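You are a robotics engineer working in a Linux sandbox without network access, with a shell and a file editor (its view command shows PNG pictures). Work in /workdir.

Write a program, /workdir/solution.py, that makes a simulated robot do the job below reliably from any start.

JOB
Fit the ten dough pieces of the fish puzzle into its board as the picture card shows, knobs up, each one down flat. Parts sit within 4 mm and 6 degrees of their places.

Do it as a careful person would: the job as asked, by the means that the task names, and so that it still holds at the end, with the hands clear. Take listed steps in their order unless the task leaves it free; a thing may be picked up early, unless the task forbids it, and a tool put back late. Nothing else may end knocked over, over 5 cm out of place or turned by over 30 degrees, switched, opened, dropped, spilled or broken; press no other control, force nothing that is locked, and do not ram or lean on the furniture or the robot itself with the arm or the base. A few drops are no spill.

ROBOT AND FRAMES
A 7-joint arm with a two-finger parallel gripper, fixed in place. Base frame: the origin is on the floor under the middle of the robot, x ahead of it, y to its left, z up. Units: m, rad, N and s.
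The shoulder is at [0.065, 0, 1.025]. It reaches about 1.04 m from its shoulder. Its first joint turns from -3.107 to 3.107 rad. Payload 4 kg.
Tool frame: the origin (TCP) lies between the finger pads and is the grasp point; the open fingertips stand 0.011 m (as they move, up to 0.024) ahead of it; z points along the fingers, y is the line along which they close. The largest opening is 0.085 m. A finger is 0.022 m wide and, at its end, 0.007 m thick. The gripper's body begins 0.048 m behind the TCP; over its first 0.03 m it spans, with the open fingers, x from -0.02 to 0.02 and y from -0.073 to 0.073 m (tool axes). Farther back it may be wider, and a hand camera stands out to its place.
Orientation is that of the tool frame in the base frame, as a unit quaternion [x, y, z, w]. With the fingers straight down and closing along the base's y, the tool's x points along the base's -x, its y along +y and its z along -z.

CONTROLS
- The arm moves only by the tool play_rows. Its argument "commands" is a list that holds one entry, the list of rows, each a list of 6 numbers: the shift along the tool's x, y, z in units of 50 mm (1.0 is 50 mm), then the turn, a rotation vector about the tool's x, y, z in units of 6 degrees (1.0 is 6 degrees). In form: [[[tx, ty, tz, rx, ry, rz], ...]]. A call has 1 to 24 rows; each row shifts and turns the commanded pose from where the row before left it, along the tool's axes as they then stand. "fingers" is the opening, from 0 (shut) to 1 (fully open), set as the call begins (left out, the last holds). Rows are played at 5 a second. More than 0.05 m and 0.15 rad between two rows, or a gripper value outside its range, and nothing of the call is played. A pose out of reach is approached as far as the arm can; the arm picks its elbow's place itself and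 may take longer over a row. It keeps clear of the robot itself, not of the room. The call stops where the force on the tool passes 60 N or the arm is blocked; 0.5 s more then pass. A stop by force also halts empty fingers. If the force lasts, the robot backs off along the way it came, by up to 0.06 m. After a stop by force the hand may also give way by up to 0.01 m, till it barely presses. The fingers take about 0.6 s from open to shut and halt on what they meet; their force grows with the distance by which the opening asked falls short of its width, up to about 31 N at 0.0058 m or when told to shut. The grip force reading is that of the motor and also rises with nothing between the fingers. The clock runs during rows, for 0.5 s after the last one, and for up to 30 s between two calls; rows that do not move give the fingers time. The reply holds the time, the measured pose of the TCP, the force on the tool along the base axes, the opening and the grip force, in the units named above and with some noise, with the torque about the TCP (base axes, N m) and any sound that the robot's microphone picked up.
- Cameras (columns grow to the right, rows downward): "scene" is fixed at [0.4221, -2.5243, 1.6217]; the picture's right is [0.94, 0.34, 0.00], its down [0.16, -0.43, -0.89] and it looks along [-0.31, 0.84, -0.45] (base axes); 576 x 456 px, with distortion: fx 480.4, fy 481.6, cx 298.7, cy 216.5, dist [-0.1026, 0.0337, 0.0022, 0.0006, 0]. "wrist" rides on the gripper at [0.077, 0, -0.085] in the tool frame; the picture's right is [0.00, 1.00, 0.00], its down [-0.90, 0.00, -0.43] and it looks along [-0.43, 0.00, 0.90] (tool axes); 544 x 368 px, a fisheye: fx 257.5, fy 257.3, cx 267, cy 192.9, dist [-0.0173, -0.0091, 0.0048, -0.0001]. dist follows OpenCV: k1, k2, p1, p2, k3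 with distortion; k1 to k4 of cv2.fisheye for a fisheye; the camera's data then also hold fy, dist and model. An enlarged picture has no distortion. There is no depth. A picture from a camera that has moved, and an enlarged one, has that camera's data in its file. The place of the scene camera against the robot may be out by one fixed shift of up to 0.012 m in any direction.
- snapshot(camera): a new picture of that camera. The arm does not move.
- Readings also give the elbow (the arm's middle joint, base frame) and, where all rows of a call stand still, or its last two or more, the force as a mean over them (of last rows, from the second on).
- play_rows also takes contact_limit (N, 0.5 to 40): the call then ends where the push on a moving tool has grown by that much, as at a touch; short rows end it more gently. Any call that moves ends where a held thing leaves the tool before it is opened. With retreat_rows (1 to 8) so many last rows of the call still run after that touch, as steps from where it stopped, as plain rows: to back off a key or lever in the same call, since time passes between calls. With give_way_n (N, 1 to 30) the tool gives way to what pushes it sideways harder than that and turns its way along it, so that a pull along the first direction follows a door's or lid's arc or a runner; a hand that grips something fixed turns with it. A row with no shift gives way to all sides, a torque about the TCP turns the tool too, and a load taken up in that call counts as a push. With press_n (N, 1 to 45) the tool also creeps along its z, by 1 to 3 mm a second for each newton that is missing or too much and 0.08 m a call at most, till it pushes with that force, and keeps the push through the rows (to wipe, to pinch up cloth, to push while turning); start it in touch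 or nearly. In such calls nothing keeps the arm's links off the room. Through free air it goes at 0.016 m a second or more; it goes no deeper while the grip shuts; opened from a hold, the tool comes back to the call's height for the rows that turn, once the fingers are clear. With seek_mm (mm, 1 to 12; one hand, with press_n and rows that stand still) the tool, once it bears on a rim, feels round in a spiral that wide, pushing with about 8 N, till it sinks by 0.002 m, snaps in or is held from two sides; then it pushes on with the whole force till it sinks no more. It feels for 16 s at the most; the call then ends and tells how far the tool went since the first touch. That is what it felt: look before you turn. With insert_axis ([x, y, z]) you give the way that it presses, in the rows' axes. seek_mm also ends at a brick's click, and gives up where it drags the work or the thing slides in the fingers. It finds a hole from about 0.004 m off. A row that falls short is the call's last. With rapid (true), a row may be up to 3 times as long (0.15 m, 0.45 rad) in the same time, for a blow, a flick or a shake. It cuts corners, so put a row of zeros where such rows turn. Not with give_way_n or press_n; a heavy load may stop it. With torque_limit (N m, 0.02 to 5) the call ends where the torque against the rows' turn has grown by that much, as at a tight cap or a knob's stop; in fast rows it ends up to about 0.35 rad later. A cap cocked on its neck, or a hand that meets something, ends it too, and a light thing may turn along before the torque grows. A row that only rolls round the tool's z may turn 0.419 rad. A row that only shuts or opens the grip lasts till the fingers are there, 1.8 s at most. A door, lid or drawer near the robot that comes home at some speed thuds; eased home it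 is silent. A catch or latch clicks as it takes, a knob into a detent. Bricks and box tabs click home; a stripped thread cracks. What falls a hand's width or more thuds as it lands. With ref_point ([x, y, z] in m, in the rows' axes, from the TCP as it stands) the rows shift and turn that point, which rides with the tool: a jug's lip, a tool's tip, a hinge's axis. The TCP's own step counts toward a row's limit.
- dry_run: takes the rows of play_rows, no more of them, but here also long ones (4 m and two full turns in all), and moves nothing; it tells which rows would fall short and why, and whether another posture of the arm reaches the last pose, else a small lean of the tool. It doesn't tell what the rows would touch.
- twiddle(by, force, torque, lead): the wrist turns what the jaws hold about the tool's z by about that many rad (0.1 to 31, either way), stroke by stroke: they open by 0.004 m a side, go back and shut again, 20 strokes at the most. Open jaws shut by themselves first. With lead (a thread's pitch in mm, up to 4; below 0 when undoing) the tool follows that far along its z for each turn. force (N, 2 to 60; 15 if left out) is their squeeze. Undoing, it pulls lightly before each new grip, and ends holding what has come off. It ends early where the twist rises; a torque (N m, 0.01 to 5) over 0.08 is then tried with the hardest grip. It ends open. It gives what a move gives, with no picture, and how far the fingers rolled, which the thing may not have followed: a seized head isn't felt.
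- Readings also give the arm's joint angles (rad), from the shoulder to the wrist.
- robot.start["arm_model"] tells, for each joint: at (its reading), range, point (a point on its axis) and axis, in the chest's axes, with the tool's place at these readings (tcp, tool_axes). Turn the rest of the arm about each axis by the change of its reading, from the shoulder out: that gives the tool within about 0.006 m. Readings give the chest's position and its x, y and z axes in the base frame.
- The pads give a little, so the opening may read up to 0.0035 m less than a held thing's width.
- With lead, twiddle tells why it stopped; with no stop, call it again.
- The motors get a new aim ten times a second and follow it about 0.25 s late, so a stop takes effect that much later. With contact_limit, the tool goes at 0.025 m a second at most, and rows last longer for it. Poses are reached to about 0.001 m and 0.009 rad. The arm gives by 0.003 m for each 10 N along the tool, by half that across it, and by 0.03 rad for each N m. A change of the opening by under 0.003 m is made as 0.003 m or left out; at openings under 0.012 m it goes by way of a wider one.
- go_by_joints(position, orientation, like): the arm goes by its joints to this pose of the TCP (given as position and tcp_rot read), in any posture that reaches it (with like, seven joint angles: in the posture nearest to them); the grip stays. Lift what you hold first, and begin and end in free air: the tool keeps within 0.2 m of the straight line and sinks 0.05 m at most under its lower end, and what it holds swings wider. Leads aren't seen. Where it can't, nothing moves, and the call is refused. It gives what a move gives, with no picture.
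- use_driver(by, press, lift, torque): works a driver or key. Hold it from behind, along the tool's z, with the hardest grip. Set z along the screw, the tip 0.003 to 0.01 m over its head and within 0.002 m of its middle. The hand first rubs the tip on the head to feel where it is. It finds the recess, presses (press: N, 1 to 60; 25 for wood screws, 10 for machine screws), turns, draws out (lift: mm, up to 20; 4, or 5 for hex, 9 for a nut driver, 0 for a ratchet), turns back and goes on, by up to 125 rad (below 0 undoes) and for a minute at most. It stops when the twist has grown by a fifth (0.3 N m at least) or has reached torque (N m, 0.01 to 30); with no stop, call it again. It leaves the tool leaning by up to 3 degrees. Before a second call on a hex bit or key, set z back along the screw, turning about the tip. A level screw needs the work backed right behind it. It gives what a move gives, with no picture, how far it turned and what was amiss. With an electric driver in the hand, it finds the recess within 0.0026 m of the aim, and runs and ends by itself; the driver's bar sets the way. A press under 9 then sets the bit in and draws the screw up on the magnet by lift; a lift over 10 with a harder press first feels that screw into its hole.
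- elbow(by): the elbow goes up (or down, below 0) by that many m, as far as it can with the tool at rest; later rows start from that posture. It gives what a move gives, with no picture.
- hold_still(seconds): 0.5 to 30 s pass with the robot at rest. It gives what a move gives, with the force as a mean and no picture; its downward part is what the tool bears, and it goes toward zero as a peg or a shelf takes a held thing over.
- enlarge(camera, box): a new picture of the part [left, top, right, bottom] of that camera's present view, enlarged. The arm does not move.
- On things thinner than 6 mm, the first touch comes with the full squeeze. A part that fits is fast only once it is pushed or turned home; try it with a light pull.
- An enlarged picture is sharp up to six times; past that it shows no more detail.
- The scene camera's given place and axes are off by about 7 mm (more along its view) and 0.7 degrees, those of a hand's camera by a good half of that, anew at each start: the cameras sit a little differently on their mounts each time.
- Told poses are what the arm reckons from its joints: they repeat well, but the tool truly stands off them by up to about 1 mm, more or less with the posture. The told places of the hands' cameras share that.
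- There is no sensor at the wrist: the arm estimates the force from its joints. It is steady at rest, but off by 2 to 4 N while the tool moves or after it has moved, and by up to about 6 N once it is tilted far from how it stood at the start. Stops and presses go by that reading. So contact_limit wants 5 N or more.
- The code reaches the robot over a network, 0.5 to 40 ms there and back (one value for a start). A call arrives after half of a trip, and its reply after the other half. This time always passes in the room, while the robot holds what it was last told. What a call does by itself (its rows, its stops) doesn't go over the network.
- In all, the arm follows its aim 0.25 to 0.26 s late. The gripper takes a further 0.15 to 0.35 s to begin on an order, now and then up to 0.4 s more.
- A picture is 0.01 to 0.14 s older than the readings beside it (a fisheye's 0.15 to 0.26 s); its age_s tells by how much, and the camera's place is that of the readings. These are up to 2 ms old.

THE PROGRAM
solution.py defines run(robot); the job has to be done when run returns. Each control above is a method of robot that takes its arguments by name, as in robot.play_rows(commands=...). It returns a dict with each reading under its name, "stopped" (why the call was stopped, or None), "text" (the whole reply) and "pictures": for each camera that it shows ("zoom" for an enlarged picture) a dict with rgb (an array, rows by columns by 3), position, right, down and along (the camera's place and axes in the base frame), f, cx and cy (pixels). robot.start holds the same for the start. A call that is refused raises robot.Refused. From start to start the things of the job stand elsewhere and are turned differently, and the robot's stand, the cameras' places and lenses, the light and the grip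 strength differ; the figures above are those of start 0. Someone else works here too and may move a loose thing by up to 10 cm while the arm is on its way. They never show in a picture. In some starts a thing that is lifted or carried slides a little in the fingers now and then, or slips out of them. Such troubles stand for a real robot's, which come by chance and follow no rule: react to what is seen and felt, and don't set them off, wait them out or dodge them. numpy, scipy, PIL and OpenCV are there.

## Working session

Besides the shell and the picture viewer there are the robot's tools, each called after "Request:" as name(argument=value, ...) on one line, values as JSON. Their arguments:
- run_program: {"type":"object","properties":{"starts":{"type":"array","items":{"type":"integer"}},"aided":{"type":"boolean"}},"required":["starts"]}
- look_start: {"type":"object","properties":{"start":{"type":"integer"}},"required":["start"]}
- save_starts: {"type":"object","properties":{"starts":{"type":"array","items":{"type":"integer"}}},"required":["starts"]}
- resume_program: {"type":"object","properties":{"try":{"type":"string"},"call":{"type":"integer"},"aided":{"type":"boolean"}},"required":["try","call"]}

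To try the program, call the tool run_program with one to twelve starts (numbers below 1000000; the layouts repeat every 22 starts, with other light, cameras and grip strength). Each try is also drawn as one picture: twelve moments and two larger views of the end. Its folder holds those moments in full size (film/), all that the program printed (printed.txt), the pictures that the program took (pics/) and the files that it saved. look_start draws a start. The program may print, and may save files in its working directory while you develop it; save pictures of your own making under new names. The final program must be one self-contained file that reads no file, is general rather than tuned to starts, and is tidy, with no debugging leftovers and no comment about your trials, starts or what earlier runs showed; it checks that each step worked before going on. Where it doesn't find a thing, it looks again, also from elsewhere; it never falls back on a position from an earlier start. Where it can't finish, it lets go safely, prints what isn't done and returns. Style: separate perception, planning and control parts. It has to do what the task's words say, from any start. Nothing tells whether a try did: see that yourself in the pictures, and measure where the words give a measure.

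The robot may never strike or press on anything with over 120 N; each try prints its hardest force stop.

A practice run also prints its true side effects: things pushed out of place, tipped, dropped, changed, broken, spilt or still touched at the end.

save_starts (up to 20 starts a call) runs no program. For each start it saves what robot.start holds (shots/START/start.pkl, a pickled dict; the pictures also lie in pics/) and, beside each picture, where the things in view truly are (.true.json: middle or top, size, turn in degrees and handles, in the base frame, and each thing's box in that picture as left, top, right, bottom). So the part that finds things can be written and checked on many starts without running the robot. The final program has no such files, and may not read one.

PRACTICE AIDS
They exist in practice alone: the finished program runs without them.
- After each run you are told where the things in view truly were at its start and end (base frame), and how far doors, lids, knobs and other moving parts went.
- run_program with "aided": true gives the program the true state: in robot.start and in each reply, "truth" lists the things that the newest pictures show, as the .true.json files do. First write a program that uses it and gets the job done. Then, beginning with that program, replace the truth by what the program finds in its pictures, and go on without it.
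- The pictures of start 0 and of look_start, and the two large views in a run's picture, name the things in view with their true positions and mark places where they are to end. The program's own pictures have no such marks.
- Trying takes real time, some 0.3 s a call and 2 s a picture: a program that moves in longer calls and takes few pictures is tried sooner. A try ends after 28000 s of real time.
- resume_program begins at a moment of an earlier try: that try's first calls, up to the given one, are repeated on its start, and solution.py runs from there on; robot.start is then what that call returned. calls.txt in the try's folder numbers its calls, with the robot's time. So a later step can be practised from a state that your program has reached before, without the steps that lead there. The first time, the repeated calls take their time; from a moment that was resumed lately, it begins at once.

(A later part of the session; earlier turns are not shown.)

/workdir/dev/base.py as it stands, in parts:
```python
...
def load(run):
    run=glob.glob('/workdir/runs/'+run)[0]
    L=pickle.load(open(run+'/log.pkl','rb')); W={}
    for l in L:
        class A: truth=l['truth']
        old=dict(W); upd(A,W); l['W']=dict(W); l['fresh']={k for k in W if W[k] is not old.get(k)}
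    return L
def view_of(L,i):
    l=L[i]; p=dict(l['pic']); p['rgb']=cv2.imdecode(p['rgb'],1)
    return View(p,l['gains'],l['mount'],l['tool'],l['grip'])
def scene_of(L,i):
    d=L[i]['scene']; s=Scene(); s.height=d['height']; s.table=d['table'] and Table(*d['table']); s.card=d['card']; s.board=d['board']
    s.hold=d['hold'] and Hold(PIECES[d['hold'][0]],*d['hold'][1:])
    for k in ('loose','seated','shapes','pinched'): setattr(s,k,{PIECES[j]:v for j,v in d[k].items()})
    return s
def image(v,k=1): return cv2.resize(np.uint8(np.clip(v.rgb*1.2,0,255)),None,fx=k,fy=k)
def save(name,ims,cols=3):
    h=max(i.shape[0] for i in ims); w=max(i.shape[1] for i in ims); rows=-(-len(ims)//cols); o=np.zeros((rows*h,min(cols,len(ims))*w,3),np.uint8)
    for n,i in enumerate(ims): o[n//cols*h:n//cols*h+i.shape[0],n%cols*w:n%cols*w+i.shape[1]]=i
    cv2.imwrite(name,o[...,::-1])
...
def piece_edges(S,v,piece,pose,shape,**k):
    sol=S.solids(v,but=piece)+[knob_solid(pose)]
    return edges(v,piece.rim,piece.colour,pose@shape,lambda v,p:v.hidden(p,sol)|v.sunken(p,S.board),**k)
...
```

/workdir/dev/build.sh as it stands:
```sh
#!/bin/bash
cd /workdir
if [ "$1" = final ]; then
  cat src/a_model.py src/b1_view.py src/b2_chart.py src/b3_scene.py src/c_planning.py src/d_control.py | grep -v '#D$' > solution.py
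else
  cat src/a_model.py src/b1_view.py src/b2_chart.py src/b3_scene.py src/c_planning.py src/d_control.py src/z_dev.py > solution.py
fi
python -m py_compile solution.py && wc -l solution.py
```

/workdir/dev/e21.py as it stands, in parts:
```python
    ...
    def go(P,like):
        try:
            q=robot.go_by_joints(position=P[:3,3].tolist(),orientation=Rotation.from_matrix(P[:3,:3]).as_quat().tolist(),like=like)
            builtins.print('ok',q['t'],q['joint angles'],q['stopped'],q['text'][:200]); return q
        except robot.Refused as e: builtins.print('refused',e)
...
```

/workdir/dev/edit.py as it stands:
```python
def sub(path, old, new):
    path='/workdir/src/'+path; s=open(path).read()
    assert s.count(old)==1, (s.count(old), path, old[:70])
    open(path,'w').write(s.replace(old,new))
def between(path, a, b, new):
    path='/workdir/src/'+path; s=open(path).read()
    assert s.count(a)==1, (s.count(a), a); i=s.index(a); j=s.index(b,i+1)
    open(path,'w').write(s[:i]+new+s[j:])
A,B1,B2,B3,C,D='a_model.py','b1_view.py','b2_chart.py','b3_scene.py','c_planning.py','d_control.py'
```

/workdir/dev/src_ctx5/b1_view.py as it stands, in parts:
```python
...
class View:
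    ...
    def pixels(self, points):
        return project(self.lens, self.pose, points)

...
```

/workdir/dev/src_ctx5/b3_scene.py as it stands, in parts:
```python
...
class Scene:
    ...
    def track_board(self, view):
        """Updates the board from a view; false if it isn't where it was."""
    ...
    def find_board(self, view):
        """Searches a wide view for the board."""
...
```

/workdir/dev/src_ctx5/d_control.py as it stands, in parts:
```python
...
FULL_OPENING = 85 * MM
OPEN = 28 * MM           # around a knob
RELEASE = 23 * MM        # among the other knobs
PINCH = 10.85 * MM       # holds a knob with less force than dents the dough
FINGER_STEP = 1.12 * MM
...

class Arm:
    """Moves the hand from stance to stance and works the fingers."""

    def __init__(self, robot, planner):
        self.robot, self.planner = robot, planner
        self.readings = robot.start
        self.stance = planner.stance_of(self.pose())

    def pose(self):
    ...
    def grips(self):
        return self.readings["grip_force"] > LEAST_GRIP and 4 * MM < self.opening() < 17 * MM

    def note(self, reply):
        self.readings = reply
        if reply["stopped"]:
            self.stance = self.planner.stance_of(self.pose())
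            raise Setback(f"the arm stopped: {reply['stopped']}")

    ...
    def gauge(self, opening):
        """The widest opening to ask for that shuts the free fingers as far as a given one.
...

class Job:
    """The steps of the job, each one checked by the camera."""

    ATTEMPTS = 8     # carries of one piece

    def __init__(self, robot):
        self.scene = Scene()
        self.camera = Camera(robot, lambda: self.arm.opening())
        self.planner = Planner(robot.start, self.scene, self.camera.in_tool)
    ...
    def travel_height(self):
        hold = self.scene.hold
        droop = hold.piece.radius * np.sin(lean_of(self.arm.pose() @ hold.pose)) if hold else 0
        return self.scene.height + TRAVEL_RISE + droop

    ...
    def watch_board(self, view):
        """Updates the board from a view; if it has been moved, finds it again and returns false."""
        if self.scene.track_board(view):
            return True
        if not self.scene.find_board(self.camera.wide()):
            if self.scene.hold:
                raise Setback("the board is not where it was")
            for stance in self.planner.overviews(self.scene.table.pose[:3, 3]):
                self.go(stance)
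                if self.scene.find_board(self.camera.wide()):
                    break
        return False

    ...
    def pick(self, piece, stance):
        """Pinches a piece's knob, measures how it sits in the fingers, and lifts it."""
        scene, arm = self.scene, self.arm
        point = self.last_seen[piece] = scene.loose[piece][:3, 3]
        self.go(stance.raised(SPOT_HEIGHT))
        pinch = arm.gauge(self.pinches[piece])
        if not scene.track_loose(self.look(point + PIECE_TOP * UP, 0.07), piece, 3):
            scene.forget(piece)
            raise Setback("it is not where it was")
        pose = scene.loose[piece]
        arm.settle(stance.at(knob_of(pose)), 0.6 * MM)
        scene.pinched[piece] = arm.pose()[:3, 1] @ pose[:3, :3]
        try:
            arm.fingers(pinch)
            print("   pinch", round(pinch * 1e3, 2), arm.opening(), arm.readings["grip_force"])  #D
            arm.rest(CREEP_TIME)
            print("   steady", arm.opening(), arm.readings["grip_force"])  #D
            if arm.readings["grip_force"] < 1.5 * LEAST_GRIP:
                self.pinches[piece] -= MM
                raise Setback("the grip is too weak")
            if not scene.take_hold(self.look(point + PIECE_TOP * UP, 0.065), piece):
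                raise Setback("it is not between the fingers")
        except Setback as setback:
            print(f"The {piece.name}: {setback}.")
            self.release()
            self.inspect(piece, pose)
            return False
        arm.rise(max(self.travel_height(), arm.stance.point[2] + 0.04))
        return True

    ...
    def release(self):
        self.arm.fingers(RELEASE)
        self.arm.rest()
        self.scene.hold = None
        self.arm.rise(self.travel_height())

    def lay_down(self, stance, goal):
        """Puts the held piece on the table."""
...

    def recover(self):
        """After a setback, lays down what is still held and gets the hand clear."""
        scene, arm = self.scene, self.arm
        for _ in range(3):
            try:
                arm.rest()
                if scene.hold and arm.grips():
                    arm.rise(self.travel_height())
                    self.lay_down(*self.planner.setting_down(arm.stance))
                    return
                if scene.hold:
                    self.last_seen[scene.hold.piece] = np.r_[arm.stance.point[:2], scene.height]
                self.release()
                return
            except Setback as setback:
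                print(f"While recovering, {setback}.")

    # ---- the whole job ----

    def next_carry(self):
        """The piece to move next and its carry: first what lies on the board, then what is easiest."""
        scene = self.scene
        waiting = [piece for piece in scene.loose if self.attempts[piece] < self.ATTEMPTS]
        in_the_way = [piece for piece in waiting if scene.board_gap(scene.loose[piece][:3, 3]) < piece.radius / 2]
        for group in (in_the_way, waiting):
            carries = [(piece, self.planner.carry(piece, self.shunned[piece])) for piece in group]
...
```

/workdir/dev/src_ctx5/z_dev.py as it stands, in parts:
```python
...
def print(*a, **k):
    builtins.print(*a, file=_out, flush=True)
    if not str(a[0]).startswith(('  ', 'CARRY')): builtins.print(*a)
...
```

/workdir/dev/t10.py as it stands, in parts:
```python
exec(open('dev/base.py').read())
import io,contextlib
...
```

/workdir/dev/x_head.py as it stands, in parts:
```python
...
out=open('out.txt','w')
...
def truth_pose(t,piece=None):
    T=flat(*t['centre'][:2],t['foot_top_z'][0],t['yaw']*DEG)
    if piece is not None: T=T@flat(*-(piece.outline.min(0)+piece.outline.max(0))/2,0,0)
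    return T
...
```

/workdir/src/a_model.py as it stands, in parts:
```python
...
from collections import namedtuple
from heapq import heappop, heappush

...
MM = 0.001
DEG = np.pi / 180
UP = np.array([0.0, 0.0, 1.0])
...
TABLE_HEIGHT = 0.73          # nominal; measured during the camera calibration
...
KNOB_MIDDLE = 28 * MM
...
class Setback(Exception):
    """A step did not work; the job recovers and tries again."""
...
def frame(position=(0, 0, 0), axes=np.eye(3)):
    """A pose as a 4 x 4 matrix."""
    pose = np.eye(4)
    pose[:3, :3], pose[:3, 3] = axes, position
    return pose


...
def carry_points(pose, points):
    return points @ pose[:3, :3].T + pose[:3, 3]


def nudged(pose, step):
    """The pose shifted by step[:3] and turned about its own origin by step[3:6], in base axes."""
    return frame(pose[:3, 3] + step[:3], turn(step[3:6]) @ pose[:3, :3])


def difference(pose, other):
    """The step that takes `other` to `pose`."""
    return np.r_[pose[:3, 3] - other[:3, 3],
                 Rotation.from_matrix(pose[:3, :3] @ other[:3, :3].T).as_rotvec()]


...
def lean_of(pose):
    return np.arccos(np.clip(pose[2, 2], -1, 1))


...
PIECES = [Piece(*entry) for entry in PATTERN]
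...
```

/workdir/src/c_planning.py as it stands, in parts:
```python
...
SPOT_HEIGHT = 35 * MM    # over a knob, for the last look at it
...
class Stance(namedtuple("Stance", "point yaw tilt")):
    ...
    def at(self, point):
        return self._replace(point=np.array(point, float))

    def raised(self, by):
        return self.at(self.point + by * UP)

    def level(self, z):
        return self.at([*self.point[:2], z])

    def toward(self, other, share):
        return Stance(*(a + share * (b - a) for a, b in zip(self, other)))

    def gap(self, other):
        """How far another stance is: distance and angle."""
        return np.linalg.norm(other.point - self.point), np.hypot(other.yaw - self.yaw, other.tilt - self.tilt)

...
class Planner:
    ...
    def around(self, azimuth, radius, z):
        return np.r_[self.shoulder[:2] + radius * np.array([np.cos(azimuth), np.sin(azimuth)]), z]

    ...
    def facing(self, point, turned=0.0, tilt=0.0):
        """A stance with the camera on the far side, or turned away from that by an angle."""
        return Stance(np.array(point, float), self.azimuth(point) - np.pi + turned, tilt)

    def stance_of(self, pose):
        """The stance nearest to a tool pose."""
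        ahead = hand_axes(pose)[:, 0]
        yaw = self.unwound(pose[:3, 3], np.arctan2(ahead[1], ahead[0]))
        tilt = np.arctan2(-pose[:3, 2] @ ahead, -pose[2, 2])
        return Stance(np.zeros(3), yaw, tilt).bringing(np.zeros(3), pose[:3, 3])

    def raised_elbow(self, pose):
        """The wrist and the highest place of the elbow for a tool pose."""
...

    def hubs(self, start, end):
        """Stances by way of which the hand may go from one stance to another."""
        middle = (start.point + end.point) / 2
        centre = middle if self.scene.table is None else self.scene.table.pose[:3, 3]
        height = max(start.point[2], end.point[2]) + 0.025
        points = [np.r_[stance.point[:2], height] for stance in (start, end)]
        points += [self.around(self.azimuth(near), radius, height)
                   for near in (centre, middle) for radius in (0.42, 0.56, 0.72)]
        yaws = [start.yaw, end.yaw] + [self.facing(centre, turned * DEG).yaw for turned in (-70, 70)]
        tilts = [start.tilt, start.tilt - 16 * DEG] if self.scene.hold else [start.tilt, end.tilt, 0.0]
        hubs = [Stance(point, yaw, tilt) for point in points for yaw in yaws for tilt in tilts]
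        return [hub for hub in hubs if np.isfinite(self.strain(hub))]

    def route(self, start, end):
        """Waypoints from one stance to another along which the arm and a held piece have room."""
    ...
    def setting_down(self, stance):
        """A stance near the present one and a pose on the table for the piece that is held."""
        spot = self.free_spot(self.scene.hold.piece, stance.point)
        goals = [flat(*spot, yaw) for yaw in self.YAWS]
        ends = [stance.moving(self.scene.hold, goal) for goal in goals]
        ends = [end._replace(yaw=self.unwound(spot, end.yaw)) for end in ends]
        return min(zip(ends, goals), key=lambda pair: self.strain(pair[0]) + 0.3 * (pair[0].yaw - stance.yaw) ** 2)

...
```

```bash
cd /workdir && cat > /tmp/ed.py <<'E'
exec(open('/workdir/dev/edit.py').read())
sub(A,"from heapq import","from contextlib import suppress\nfrom heapq import")
between(D,"PINCH = 10.85","class Arm:",'''PINCH = 11.05 * MM       # holds a knob with less force than dents the dough
CREEP_TIME = 3.0         # s; so long the dough gives between the fingers
LEAST_GRIP = 1.0         # N; below it nothing is held
SAFE_GRIP = 2.0          # N; enough for a carry


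''')
between(D,"    def note(self, reply):","class Job:",'''    def command(self, control, **arguments):
        try:
            self.readings = control(**arguments)
        except self.robot.Refused as refusal:
            self.abandon(f"the robot refused a move ({refusal})")
        if self.readings["stopped"]:
            print("   STOP", self.readings["grip_width"], self.readings["grip_force"], self.readings["force"], self.readings["position"])  #D
            self.abandon(f"the arm {self.readings['stopped']}")

    def abandon(self, reason):
        self.stance = self.planner.stance_of(self.pose())
        raise Setback(reason)

    def play(self, rows, **options):
        for first in range(0, len(rows), 24):
            self.command(self.robot.play_rows, commands=[np.array(rows[first:first + 24], float).tolist()], **options)

    def swing(self, pose, posture):
        self.command(self.robot.go_by_joints, position=pose[:3, 3].tolist(), like=list(posture),
                     orientation=Rotation.from_matrix(pose[:3, :3]).as_quat().tolist())

    def rest(self, seconds=0.4, **options):
        self.play(np.zeros((round(5 * seconds), 6)), **options)

    def fingers(self, opening):
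        self.rest(0.2, fingers=float(opening / FULL_OPENING))

    def follow(self, way, step, angle, **options):
        """Goes through stances in rows of at most `step` and `angle`."""
        astray = difference(self.pose(), self.stance.pose())
        count = int(np.linalg.norm(astray[3:]) / angle)
        poses = [self.pose()] + [nudged(self.stance.pose(), astray * left / count) for left in range(count)[::-1]]
        for start, end in zip([self.stance] + way, way):
            count = int(max(np.divide(start.gap(end), (step, angle)))) + 1
            poses += [start.toward(end, share).pose() for share in np.arange(1, count + 1) / count]
        changes = [difference(np.linalg.inv(pose) @ following, np.eye(4)) for pose, following in zip(poses, poses[1:])]
        self.play(np.array(changes) / np.repeat([50 * MM, 6 * DEG], 3), **options)
        self.stance = way[-1]
        error = difference(self.pose(), poses[-1])
        if np.linalg.norm(error[:3]) > 12 * MM or np.linalg.norm(error[3:]) > 5 * DEG:
            self.abandon("the arm fell short of its aim")

    def settle(self, goal, within=np.inf):
        """Makes a short move and comes to rest; corrects it while it ends farther off than `within`."""
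        pose, shift = goal.pose(), np.zeros(3)
        underside = goal.point - KNOB_MIDDLE * UP
        for _ in range(4):
            self.swing(frame(shift) @ pose, self.readings["joint angles"])
            self.stance = goal
            self.rest()
            miss = (carry_points(self.pose() @ np.linalg.inv(pose), underside) - underside) * (1, 1, 0)
            if within < 1: print("   settle", np.round(miss * 1e3, 2))  #D
            if np.linalg.norm(miss) < within:
                return
            shift -= 0.6 * miss

    def rise(self, height):
        if self.stance.point[2] < height - MM:
            self.follow([self.stance.level(height)], 12 * MM, 2 * DEG)

    def unfold(self):
        """Brings the arm back into its usual posture, high over the table, if it has left it."""
        joints = self.readings["joint angles"]
        if joints[5] < 0 or abs(joints[2]) > 1.8 or abs(joints[4]) > 2.4:
            print("   UNFOLD", joints)  #D
            home, posture = self.planner.home()
            with suppress(Setback):
                self.follow([self.stance.at(home.point)], 35 * MM, 7 * DEG)
            self.swing(home.pose(), posture)
            self.stance = home

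    def travel(self, goal, height, laden):
        """Goes to a stance, keeping at least at a height on the way."""
        self.rise(height)
        if not laden:
            self.unfold()
        above = goal.level(max(goal.point[2], height))
        way = self.planner.route(self.stance, above) + ([goal] if goal.point[2] < height else [])
        self.follow(way, *((20 * MM, 4.5 * DEG) if laden else (35 * MM, 7 * DEG)))
        sag = self.planner.raised_elbow(self.pose())[1][2] - self.readings["elbow"][2]
        print("   travel", len(way), np.round(difference(self.pose(), goal.pose()) * K, 1), "sag %.3f" % sag, self.readings["joint angles"])  #D
        if sag > 0.035:
            self.command(self.robot.elbow, by=float(sag))
        self.settle(goal)


''')
sub(D,"        pinch = arm.gauge(self.pinches[piece])\n","")
sub(D,"""            arm.fingers(pinch)
            print("   pinch", round(pinch * 1e3, 2),""","""            arm.fingers(self.pinches[piece])
            print("   pinch", round(self.pinches[piece] * 1e3, 2),""")
sub(D,"""< 1.5 * LEAST_GRIP:
                self.pinches[piece] -= MM""","""< SAFE_GRIP:
                self.pinches[piece] -= 0.7 * MM""")
sub(D,"""        self.go(stance.raised(SPOT_HEIGHT))
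""","""        self.go(stance.raised(SPOT_HEIGHT))
        arm.fingers(OPEN)
""")
sub(D,"""        if self.scene.track_board(view):
            return True
        if not self.scene.find_board(self.camera.wide()):
""","""        if self.scene.track_board(view):
            return True
        wide = self.camera.wide()
        if self.scene.track_board(wide):
            return True
        if not self.scene.find_board(wide):
""")
between(D,"    def recover(self):","    # ---- the whole job ----",'''    def set_aside(self):
        self.arm.rise(self.travel_height())
        self.lay_down(*self.planner.setting_down(self.arm.stance))

    def set_down_here(self):
        """Lowers the held piece until it rests on what is below."""
        with suppress(Setback):
            self.arm.follow([self.arm.stance.level(self.scene.height + KNOB_MIDDLE)], 4 * MM, 2 * DEG, contact_limit=5)
        self.release()

    def recover(self):
        """After a setback, lays down what is still held and gets the hand clear."""
        scene, arm = self.scene, self.arm
        for unload in (self.set_aside, self.set_aside, self.set_down_here, self.release):
            try:
                arm.rest()
                if scene.hold:
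                    self.last_seen[scene.hold.piece] = np.r_[arm.stance.point[:2], scene.height]
                if scene.hold and arm.grips():
                    unload()
                else:
                    self.release()
                return
            except Setback as setback:
                print(f"While recovering, {setback}.")

''')
sub(C,"    def hubs(self, start, end):",'''    def home(self):
        """A stance high over the table, and joint angles near to the arm's usual posture there."""
        azimuth = self.azimuth(self.scene.table.pose[:3, 3]) if self.scene.table else 0.0
        return self.facing(self.around(azimuth, 0.45, TABLE_HEIGHT + 0.32)), (azimuth, 0.5, 0, 1.3, 0, 1.4, 0)

    def hubs(self, start, end):''')
E
python /tmp/ed.py; dev/build.sh
```

```text
1768 solution.py
```

Request:
run_program(starts=[3,4,5,6], aided=true)

```text
start 3: the program ran to its end; ended at 506 s after 489 calls; force stops 0; side effects: none; picture: runs/037_start3/film.png
truly, at the start (base frame, m): puzzle board middle [0.448, 0.428, 0.738], turned -43.0 degrees; puzzle piece middle [0.683, 0.2, 0.747], turned 110.0 degrees; puzzle piece middle [0.205, 0.418, 0.747], turned 116.0 degrees; puzzle piece middle [0.544, 0.109, 0.747], turned -32.0 degrees; puzzle piece middle [0.219, 0.738, 0.747], turned -114.0 degrees; puzzle piece middle [0.374, 0.223, 0.747], turned 7.0 degrees; puzzle piece middle [0.182, 0.619, 0.747], turned -59.0 degrees; puzzle piece middle [0.718, 0.426, 0.747], turned -52.0 degrees; puzzle piece middle [0.25, 0.516, 0.747], turned -53.0 degrees; puzzle piece middle [0.557, 0.234, 0.747], turned 68.0 degrees; puzzle piece middle [0.112, 0.442, 0.747], turned 22.0 degrees
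truly, at the end (base frame, m): puzzle board middle [0.448, 0.428, 0.738], turned -43.0 degrees; puzzle piece middle [0.38, 0.491, 0.755], turned -42.0 degrees; puzzle piece middle [0.436, 0.478, 0.755], turned -43.0 degrees; puzzle piece middle [0.4, 0.437, 0.755], turned -42.0 degrees; puzzle piece middle [0.473, 0.443, 0.755], turned -42.0 degrees; puzzle piece middle [0.436, 0.405, 0.755], turned -42.0 degrees; puzzle piece middle [0.487, 0.395, 0.755], turned -43.0 degrees; puzzle piece middle [0.539, 0.38, 0.755], turned -43.0 degrees; puzzle piece middle [0.5, 0.341, 0.755], turned -43.0 degrees; puzzle piece middle [0.507, 0.471, 0.755], turned -42.0 degrees; puzzle piece middle [0.408, 0.371, 0.755], turned -42.0 degrees; picture card middle [0.557, 0.673, 0.858], turned -45.0 degrees
truly, parts that move: top drawer slides from 0 (shut) to 475 (open) mm: 0 at the start, 0 to 0 on the way, 0 at the end; mini oven door turns from 0 (shut) to 88 (open) degrees: -0 at the start, -0 to -0 on the way, -0 at the end
The yellow head: the arm stopped in row 23: the held thing left the tool; the commanded pose is now the measured one.
All ten pieces are down flat in their places.
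calls 489 pics 100 real 229 attempts [2, 1, 1, 1, 1, 1, 1, 1, 1, 1]
worst offset [1.54 1.38]

start 4: the program ran to its end; ended at 643 s after 616 calls; force stops 0; side effects: none; picture: runs/037_start4/film.png
truly, at the start (base frame, m): puzzle board middle [0.527, 0.379, 0.738], turned -49.0 degrees; puzzle piece middle [0.737, 0.216, 0.747], turned -64.0 degrees; puzzle piece middle [0.338, 0.282, 0.747], turned 103.0 degrees; puzzle piece middle [0.53, 0.07, 0.747], turned -162.0 degrees; puzzle piece middle [0.372, 0.67, 0.747], turned 55.0 degrees; puzzle piece middle [0.444, 0.168, 0.747], turned -35.0 degrees; puzzle piece middle [0.359, 0.532, 0.747], turned 140.0 degrees; puzzle piece middle [0.667, 0.021, 0.747], turned 113.0 degrees; puzzle piece middle [0.284, 0.565, 0.747], turned -37.0 degrees; puzzle piece middle [0.583, 0.133, 0.747], turned 147.0 degrees; puzzle piece middle [0.249, 0.437, 0.747], turned 35.0 degrees
truly, at the end (base frame, m): puzzle board middle [0.527, 0.379, 0.738], turned -49.0 degrees; puzzle piece middle [0.467, 0.451, 0.755], turned -49.0 degrees; puzzle piece middle [0.522, 0.431, 0.755], turned -49.0 degrees; puzzle piece middle [0.48, 0.394, 0.755], turned -48.0 degrees; puzzle piece middle [0.553, 0.392, 0.755], turned -49.0 degrees; puzzle piece middle [0.513, 0.357, 0.755], turned -48.0 degrees; puzzle piece middle [0.561, 0.342, 0.755], turned -49.0 degrees; puzzle piece middle [0.612, 0.321, 0.755], turned -49.0 degrees; puzzle piece middle [0.569, 0.286, 0.755], turned -49.0 degrees; puzzle piece middle [0.591, 0.416, 0.755], turned -50.0 degrees; puzzle piece middle [0.48, 0.328, 0.755], turned -49.0 degrees; picture card middle [0.7, 0.582, 0.858], turned -49.0 degrees
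truly, parts that move: mini oven door turns from 0 (shut) to 88 (open) degrees: -0 at the start, -0 to -0 on the way, -0 at the end
The blue top fin: it has slid in the fingers.
The green rear: the arm stopped in row 21: the held thing left the tool; the commanded pose is now the measured one.
The green rear: the arm stopped in row 6: the held thing left the tool; the commanded pose is now the measured one.
The pink lower middle: it has slid in the fingers.
All ten pieces are down flat in their places.
calls 616 pics 120 real 288 attempts [1, 1, 1, 1, 2, 3, 1, 1, 2, 1]
worst offset [1.49 0.75]

start 5: the program ran to its end; ended at 600 s after 568 calls; force stops 0; side effects: none; picture: runs/037_start5/film.png
truly, at the start (base frame, m): puzzle board middle [0.409, 0.431, 0.738], turned -39.0 degrees; puzzle piece middle [0.687, 0.291, 0.747], turned 32.0 degrees; puzzle piece middle [0.256, 0.311, 0.747], turned -154.0 degrees; puzzle piece middle [0.618, 0.132, 0.747], turned 147.0 degrees; puzzle piece middle [0.221, 0.674, 0.747], turned 41.0 degrees; puzzle piece middle [0.466, 0.073, 0.747], turned -111.0 degrees; puzzle piece middle [0.233, 0.548, 0.747], turned -53.0 degrees; puzzle piece middle [0.522, 0.187, 0.747], turned -25.0 degrees; puzzle piece middle [0.164, 0.42, 0.747], turned -148.0 degrees; puzzle piece middle [0.34, 0.227, 0.747], turned -60.0 degrees; puzzle piece middle [0.035, 0.512, 0.747], turned -44.0 degrees
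truly, at the end (base frame, m): puzzle board middle [0.409, 0.431, 0.738], turned -39.0 degrees; puzzle piece middle [0.338, 0.491, 0.755], turned -39.0 degrees; puzzle piece middle [0.396, 0.482, 0.755], turned -39.0 degrees; puzzle piece middle [0.361, 0.439, 0.755], turned -39.0 degrees; puzzle piece middle [0.433, 0.448, 0.755], turned -39.0 degrees; puzzle piece middle [0.4, 0.407, 0.755], turned -39.0 degrees; puzzle piece middle [0.45, 0.401, 0.755], turned -39.0 degrees; puzzle piece middle [0.503, 0.389, 0.755], turned -39.0 degrees; puzzle piece middle [0.467, 0.348, 0.755], turned -39.0 degrees; puzzle piece middle [0.466, 0.478, 0.755], turned -40.0 degrees; puzzle piece middle [0.372, 0.372, 0.755], turned -39.0 degrees; picture card middle [0.621, 0.604, 0.858], turned -40.0 degrees
truly, parts that move: top drawer slides from 0 (shut) to 475 (open) mm: 0 at the start, 0 to 0 on the way, 0 at the end; mini oven door turns from 0 (shut) to 88 (open) degrees: -0 at the start, -0 to -0 on the way, -0 at the end
The green rear: the arm stopped in row 15: the held thing left the tool; the commanded pose is now the measured one.
The green rear: the grip is too weak.
The orange upper middle: the grip is too weak.
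The blue top fin: the arm stopped in row 9: the held thing left the tool; the commanded pose is now the measured one.
The orange lower tail: the grip is too weak.
The orange lower tail: it has slid in the fingers.
All ten pieces are down flat in their places.
calls 568 pics 117 real 259 attempts [1, 1, 1, 2, 1, 3, 1, 3, 2, 1]
worst offset [1.42 0.55]

start 6: the program ran to its end; ended at 689 s after 650 calls; force stops 0; side effects: none; picture: runs/037_start6/film.png
truly, at the start (base frame, m): puzzle board middle [0.491, 0.424, 0.738], turned -43.0 degrees; puzzle piece middle [0.616, 0.219, 0.747], turned 117.0 degrees; puzzle piece middle [0.325, 0.316, 0.747], turned -142.0 degrees; puzzle piece middle [0.576, 0.034, 0.747], turned 97.0 degrees; puzzle piece middle [0.391, 0.656, 0.747], turned 138.0 degrees; puzzle piece middle [0.431, 0.216, 0.747], turned 147.0 degrees; puzzle piece middle [0.276, 0.626, 0.747], turned 180.0 degrees; puzzle piece middle [0.472, 0.132, 0.747], turned 71.0 degrees; puzzle piece middle [0.247, 0.258, 0.747], turned 17.0 degrees; puzzle piece middle [0.659, 0.125, 0.747], turned 124.0 degrees; puzzle piece middle [0.212, 0.434, 0.747], turned -30.0 degrees
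truly, at the end (base frame, m): puzzle board middle [0.491, 0.424, 0.738], turned -43.0 degrees; puzzle piece middle [0.423, 0.488, 0.755], turned -43.0 degrees; puzzle piece middle [0.481, 0.475, 0.755], turned -42.0 degrees; puzzle piece middle [0.445, 0.436, 0.755], turned -44.0 degrees; puzzle piece middle [0.517, 0.439, 0.755], turned -44.0 degrees; puzzle piece middle [0.48, 0.4, 0.755], turned -44.0 degrees; puzzle piece middle [0.53, 0.39, 0.755], turned -43.0 degrees; puzzle piece middle [0.581, 0.374, 0.755], turned -42.0 degrees; puzzle piece middle [0.541, 0.335, 0.755], turned -43.0 degrees; puzzle piece middle [0.551, 0.467, 0.755], turned -43.0 degrees; puzzle piece middle [0.45, 0.369, 0.755], turned -43.0 degrees; picture card middle [0.691, 0.585, 0.858], turned -37.0 degrees
The red upper front: it is not where it was.
The purple upper tail: the arm stopped in row 7: the held thing left the tool; the commanded pose is now the measured one.
The blue lower front: it does not come to rest over its seat.
The blue lower front: the arm stopped in row 1: the held thing left the tool; the commanded pose is now the measured one.
The orange lower tail: it has slid in the fingers.
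All ten pieces are down flat in their places.
calls 650 pics 134 real 305 attempts [1, 2, 3, 1, 1, 1, 2, 2, 1, 1]
worst offset [2.44 1.75]
```

```bash
cd /workdir && ls runs/037_start6; cat > dev/grips.sh <<'E'
#!/bin/bash
for d in runs/$1; do echo -n "${d#runs/} "; grep -E "^ +(pinch|steady|STOP) " $d/out.txt | awk '{ if ($1=="pinch") printf "\n%s", ($2=="11.05"?"":"("$2")") $4; else if ($1=="steady") printf ">%s", $3; else printf " STOP[%.1f %s]", $2*1000, $3 }' | paste -sd'|'; done
E
chmod +x dev/grips.sh; dev/grips.sh '037*'; grep -E "ROUTE|UNFOLD" runs/037*/out.txt; awk '/CARRY blue lower front/{n++} n>=1&&n<3' runs/037_start6/out.txt | cut -c1-150 | grep -v neighbour | head -90
```

```text
calls.txt
film
film.png
log.pkl
out.txt
pics
printed.txt
solution.py
037_start3 |3.7>2.3|3.6>2.5|5.3>3.7|4.0>2.2|3.8>2.4|5.7>3.2|3.9>2.1|3.7>2.3|5.4>3.4 STOP[12.0 2.9]|4.9>2.8|4.9>3.3
037_start4 |6.2>4.2|5.6>3.5|4.9>2.8|5.7>2.8|4.7>2.9|4.8>2.2 STOP[10.8 0.2]|4.5>2.3 STOP[10.8 0.0]|3.9>2.5|4.5>2.7|4.4>2.8|5.1>2.7|3.9>2.9|4.1>2.3|4.9>3.0
037_start5 |3.9 STOP[12.5 0.0]|2.4>1.3|(10.35)3.6>2.2|5.6>2.1|4.2>2.5|4.1>1.7|(10.35)5.6>3.4|3.4 STOP[20.8 0.1]|4.5>2.1|4.1>2.5|4.2>1.9|(10.35)5.8>3.7|(10.35)5.2>2.9|4.9>3.1|4.7>3.1|5.1>3.0
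037_start6 |5.2>3.9|6.5>4.3|6.3>3.6|7.1 STOP[11.5 0.1]|4.8>3.6|5.2>3.8|6.2>4.2|6.5>3.9|7.1>4.3 STOP[12.7 25.9]|6.5>2.9|5.5>4.0|6.7>4.1|7.8>4.4
CARRY blue lower front 2.4 24 False t 398.3
   travel 3 [-0.1  0.  -1.3  0.3 -0.   0.2] sag 0.083 [0.845, 1.059, 1.047, 1.52, -0.529, 1.021, -1.377]
  pic 80 pick call 375 t 412.0
   loose [ 0.4  -0.26  0.   -0.    0.    0.49  0.  ] 0.98 83+0
   settle [ 0.19 -0.4   0.  ]
   pinch 11.05 0.0124 7.1
   steady 0.0115 4.3
  pic 81 pick call 380 t 418.5
   pinched [-0.05  0.4   0.   -0.   -0.   -0.15  1.88] 0.93 71+0
   travel 2 [-1.6 -0.9  2.4  0.3 -0.1  0.2] sag 0.111 [0.124, 1.182, -1.173, 1.314, 0.689, 1.1, 1.117]
  pic 82 align call 388 t 438.0
   held [ 0.13  0.13  0.    0.   -0.    0.23  0.29] 0.91 69+0
   board [ 0.03 -0.89 -0.48  0.03  0.01 -0.06] 0.88 49
   align [-0.28  1.28 33.15  0.13 -0.17  0.79] seat [ 1.5  -0.26 -0.22] slide 1.2 3.9
   settle [-0.24 -0.06  0.  ]
  pic 83 align call 391 t 440.1
   held [-0.03 -0.1   0.   -0.    0.    0.04  0.08] 0.54 41+0
   slid [-0.69  0.01 -2.68 -0.65 -4.25  0.08 -1.81] 0.83 63+0
   board [-0.34 -0.01  0.04  0.01  0.01 -0.03] 1.0 37
   align [ 0.67 -1.4  -2.1  -3.89 -2.14 -0.05] seat [ 1.5  -0.17 -0.09] slide 2.4 4.3
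   settle [-0.22 -0.17 -0.  ]
  pic 84 align call 394 t 442.1
   held [-0.03 -0.05 -0.   -0.    0.   -0.   -0.15] 0.46 35+0
   slid [ 0.5   0.    3.25 -0.01  3.93  0.03  2.17] 0.88 68+0
   board [ 0.18 -0.09 -0.08 -0.   -0.01 -0.  ] 1.0 36
   align [-1.31  1.    3.39  2.66  3.13 -0.34] seat [ 1.5  -0.16  0.28] slide 1.1 4.1
   settle [ 0.52 -0.16 -0.  ]
   settle [ 0.52 -0.16 -0.  ]
   settle [-0.88  0.44 -0.  ]
   settle [ 0.42 -0.16  0.  ]
  pic 85 align call 403 t 449.0
   held [ 0.05  0.06  0.    0.   -0.   -0.11  0.15] 0.54 41+0
   slid [-0.51  0.03 -2.84 -0.15 -4.1  -0.38 -1.95] 0.84 64+0
   board [ 0.04  0.14  0.08  0.    0.01 -0.  ] 0.73 36
   align [ 1.31 -1.45 -2.55 -3.62 -2.16 -0.02] seat [ 1.5  -0.19  0.06] slide 2.3 4.8
   settle [ 0.16 -0.45 -0.  ]
   settle [-0.64  0.35 -0.  ]
   settle [ 0.86  0.15 -0.  ]
   settle [-0.14 -0.35  0.  ]
  pic 86 align call 412 t 455.9
   held [-0.01 -0.08 -0.   -0.    0.    0.12 -0.08] 0.50 38+0
   slid [ 0.63 -0.01  3.04 -0.31  4.13 -0.16  2.07] 0.70 54+0
   board [-0.01 -0.16 -0.05 -0.   -0.01 -0.  ] 1.0 35
   align [-1.07  0.85  3.52  2.63  3.34 -0.33] seat [ 1.5  -0.28  0.2 ] slide 1.5 4.7
   settle [-0.24 -0.09 -0.  ]
  pic 87 align call 415 t 457.9
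   held [ 0.05  0.1   0.    0.   -0.   -0.08  0.1 ] 0.51 39+0
   slid [-0.53  0.04 -2.97  0.19 -4.32  0.16 -2.02] 0.87 66+0
   board [-0.22  0.03  0.08  0.    0.01 -0.01] 0.75 36
   align [ 1.   -1.36 -3.17 -3.83 -2.11  0.37] seat [ 1.5  -0.14  0.02] slide 2.6 4.5
   settle [ 0.24  0.25 -0.  ]
  pic 88 align call 418 t 459.9
   held [-0.07 -0.02 -0.   -0.    0.    0.02  0.09] 0.38 29+0
   slid [-1.52  0.08  2.61  1.01 -1.54  0.07 -0.06] 0.85 66+0
   board [ 0.09  0.08 -0.1   0.   -0.01  0.  ] 0.73 35
   align [ 0.09  1.12  2.46 -1.07 -1.11 -0.12] seat [ 1.5  -0.12  0.31] slide 1.6 4.4
   settle [ 0.11 -0.01  0.  ]
The blue lower front: it does not come to rest over its seat.
   travel 1 [ 0.2 -1.1 -0.1 -0.1  0.   0.3] sag 0.015 [0.571, 0.744, -0.464, 1.81, -0.389, 0.595, 1.737]
  pic 89 lay_down call 426 t 468.3
   held [ 0.24 -0.28 -0.   -0.   -0.    0.27  1.13] 0.92 72+0
   travel 2 [ 0.   0.3 -0.3 -0.1  0.5  0.3] sag 0.000 [0.873, 0.653, -0.134, 1.768, -0.204, 0.696, 1.501]
  pic 90 inspect call 437 t 478.7
   confirm blue lower front [ 1.84  0.46 -0.   -0.   -0.    0.3   0.65] 0.97 149+0 [ 0.06 -0.02 -0.14  0.08  0.13  0.05 -0.13] 0.97 149+40
CARRY blue lower front 0.9 8 False t 478.7
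   travel 3 [ 0.5  0.3  1.1  0.1  0.1 -0.2] sag 0.021 [1.688, 0.761, 0.648, 1.735, -0.473, 0.737, -0.681]
  pic 91 pick call 443 t 487.1
   loose [-0.14  0.06  0.   -0.   -0.   -0.1  -0.  ] 0.94 120+0
   settle [ 0.21 -0.04  0.  ]
   STOP 0.0127 25.9 [0.6, 1.4, 2.4] [0.238, 0.4662, 0.7739]
The blue lower front: the arm stopped in row 1: the held thing left the tool; the commanded pose is now the measured one.
   travel 2 [ 0.1  0.  -1.   0.  -0.1 -0.1] sag 0.024 [1.904, 0.712, 0.71, 1.836, -0.398, 0.679, -0.866]
  pic 92 inspect call 453 t 497.9
   confirm blue lower front [ 0.61  1.08 -0.    0.    0.    1.4   3.01] 0.97 149+0 [-0.03 -0.02 -1.35  0.04 -0.15 -0.05 -0.93] 0.97 150+40
```

```bash
cd /workdir && cat > dev/v1.py <<'E'
exec(open('dev/base.py').read())
run=sys.argv[1]; ids=list(map(int,sys.argv[2:])); L=load(run); ims=[]
for i in ids:
    S=scene_of(L,i); v=view_of(L,i); p=S.hold.piece; pose=v.tool@S.hold.pose
    ims.append(piece_edges(S,v,p,pose,S.hold.shape,reach=2))
    t=L[i]['W'].get((PIECES.index(p),'t')); print(i,v.rgb.shape,np.round(pose[:3,3],4),round(lean_of(pose)/DEG,1),t and (t['centre'],t['foot_top_z'],t['yaw'],t.get('tilt')),np.round(v.tool[:3,3],4))
save('/tmp/v.png',ims,2)
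E
python dev/v1.py 037_start6 82 83 84 85
```

```text
82 (544, 544, 3) [0.44 0.43 0.79] 0.2 ([0.576, 0.034, 0.747], [0.73, 0.764], 96.0, 0) [0.45 0.43 0.83]
83 (544, 544, 3) [0.44 0.43 0.75] 0.2 ([0.576, 0.034, 0.747], [0.73, 0.764], 96.0, 0) [0.45 0.43 0.8 ]
84 (544, 544, 3) [0.44 0.43 0.75] 0.7 ([0.576, 0.034, 0.747], [0.73, 0.764], 96.0, 0) [0.45 0.43 0.8 ]
85 (544, 544, 3) [0.45 0.43 0.75] 0.5 ([0.576, 0.034, 0.747], [0.73, 0.764], 96.0, 0) [0.45 0.43 0.8 ]
```

View /tmp/v.png

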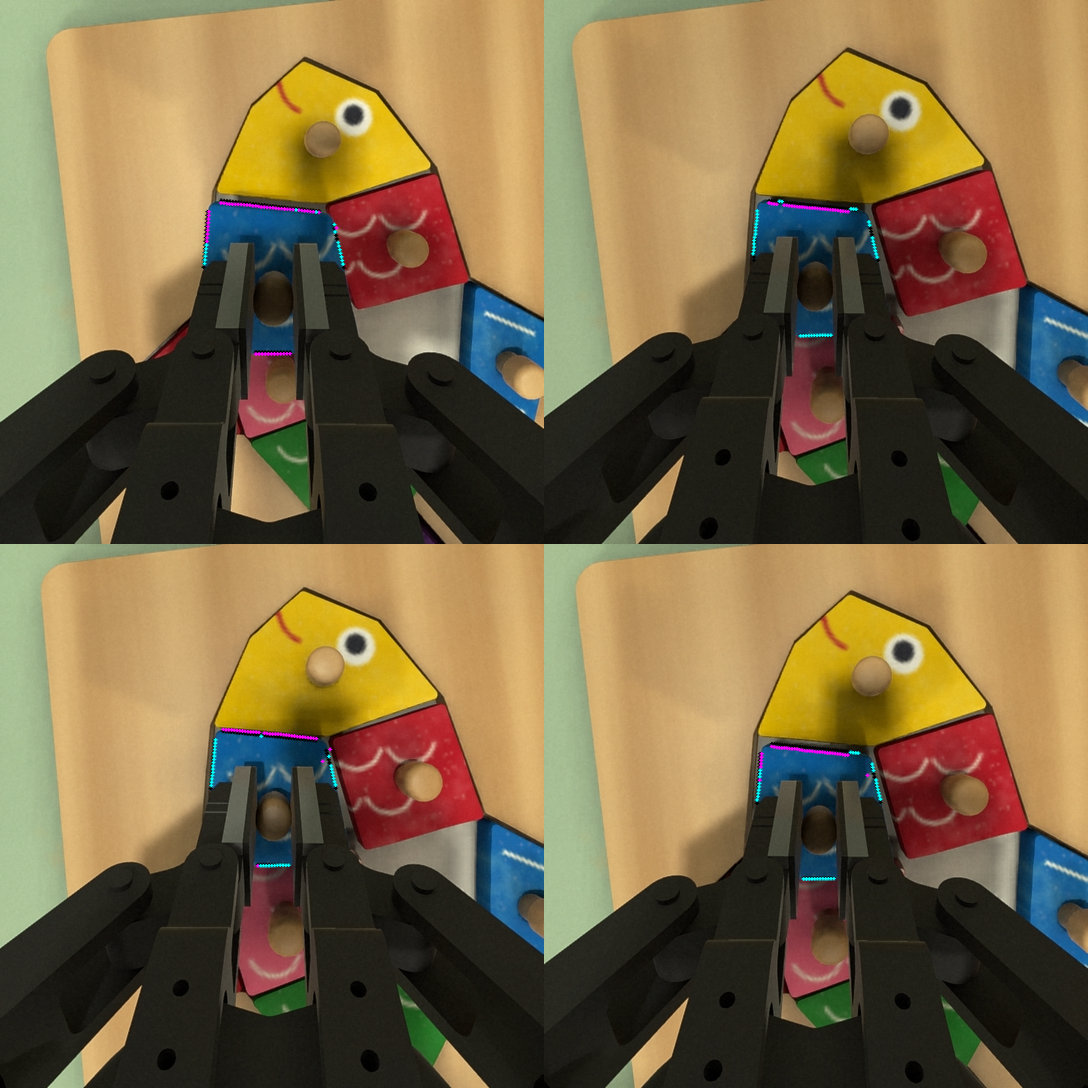

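```bash
cd /workdir && python - <<'E'
exec(open('dev/base.py').read())
L=load('037_start6'); ims=[]
for i in (81,82,83,84):
    S=scene_of(L,i); v=view_of(L,i)
    if S.hold: p=S.hold.piece; pose=v.tool@S.hold.pose; sh=S.hold.shape
    else: p=PIECES[2]; pose=S.loose[p]; sh=scene_of(L,82).hold.shape
    k=4; im=image(v,k); P=pose@sh
    for pts,c in ((p.rim.upper,(255,255,255)),(p.rim.lower,(255,0,0))):
        for q in v.pixels(carry_points(P,pts))[::4]: cv2.circle(im,tuple(np.int32((q*k+1.5)*16)),20,c,-1,cv2.LINE_AA,4)
    c=v.pixels(carry_points(P,p.rim.upper)); x=int(c[:,0].mean()*k); y=int(c[:,1].min()*k)
    ims.append(im[max(y-70,0):y+150,x-300:x+300]); print(i,np.round(carry_points(np.linalg.inv(pose),v.eye),3))
save('/tmp/v.png',ims,2)
E
```

```text
81 [-0.04  0.01  0.16]
82 [-0.04  0.01  0.16]
83 [-0.04  0.01  0.16]
84 [-0.03  0.    0.16]
```

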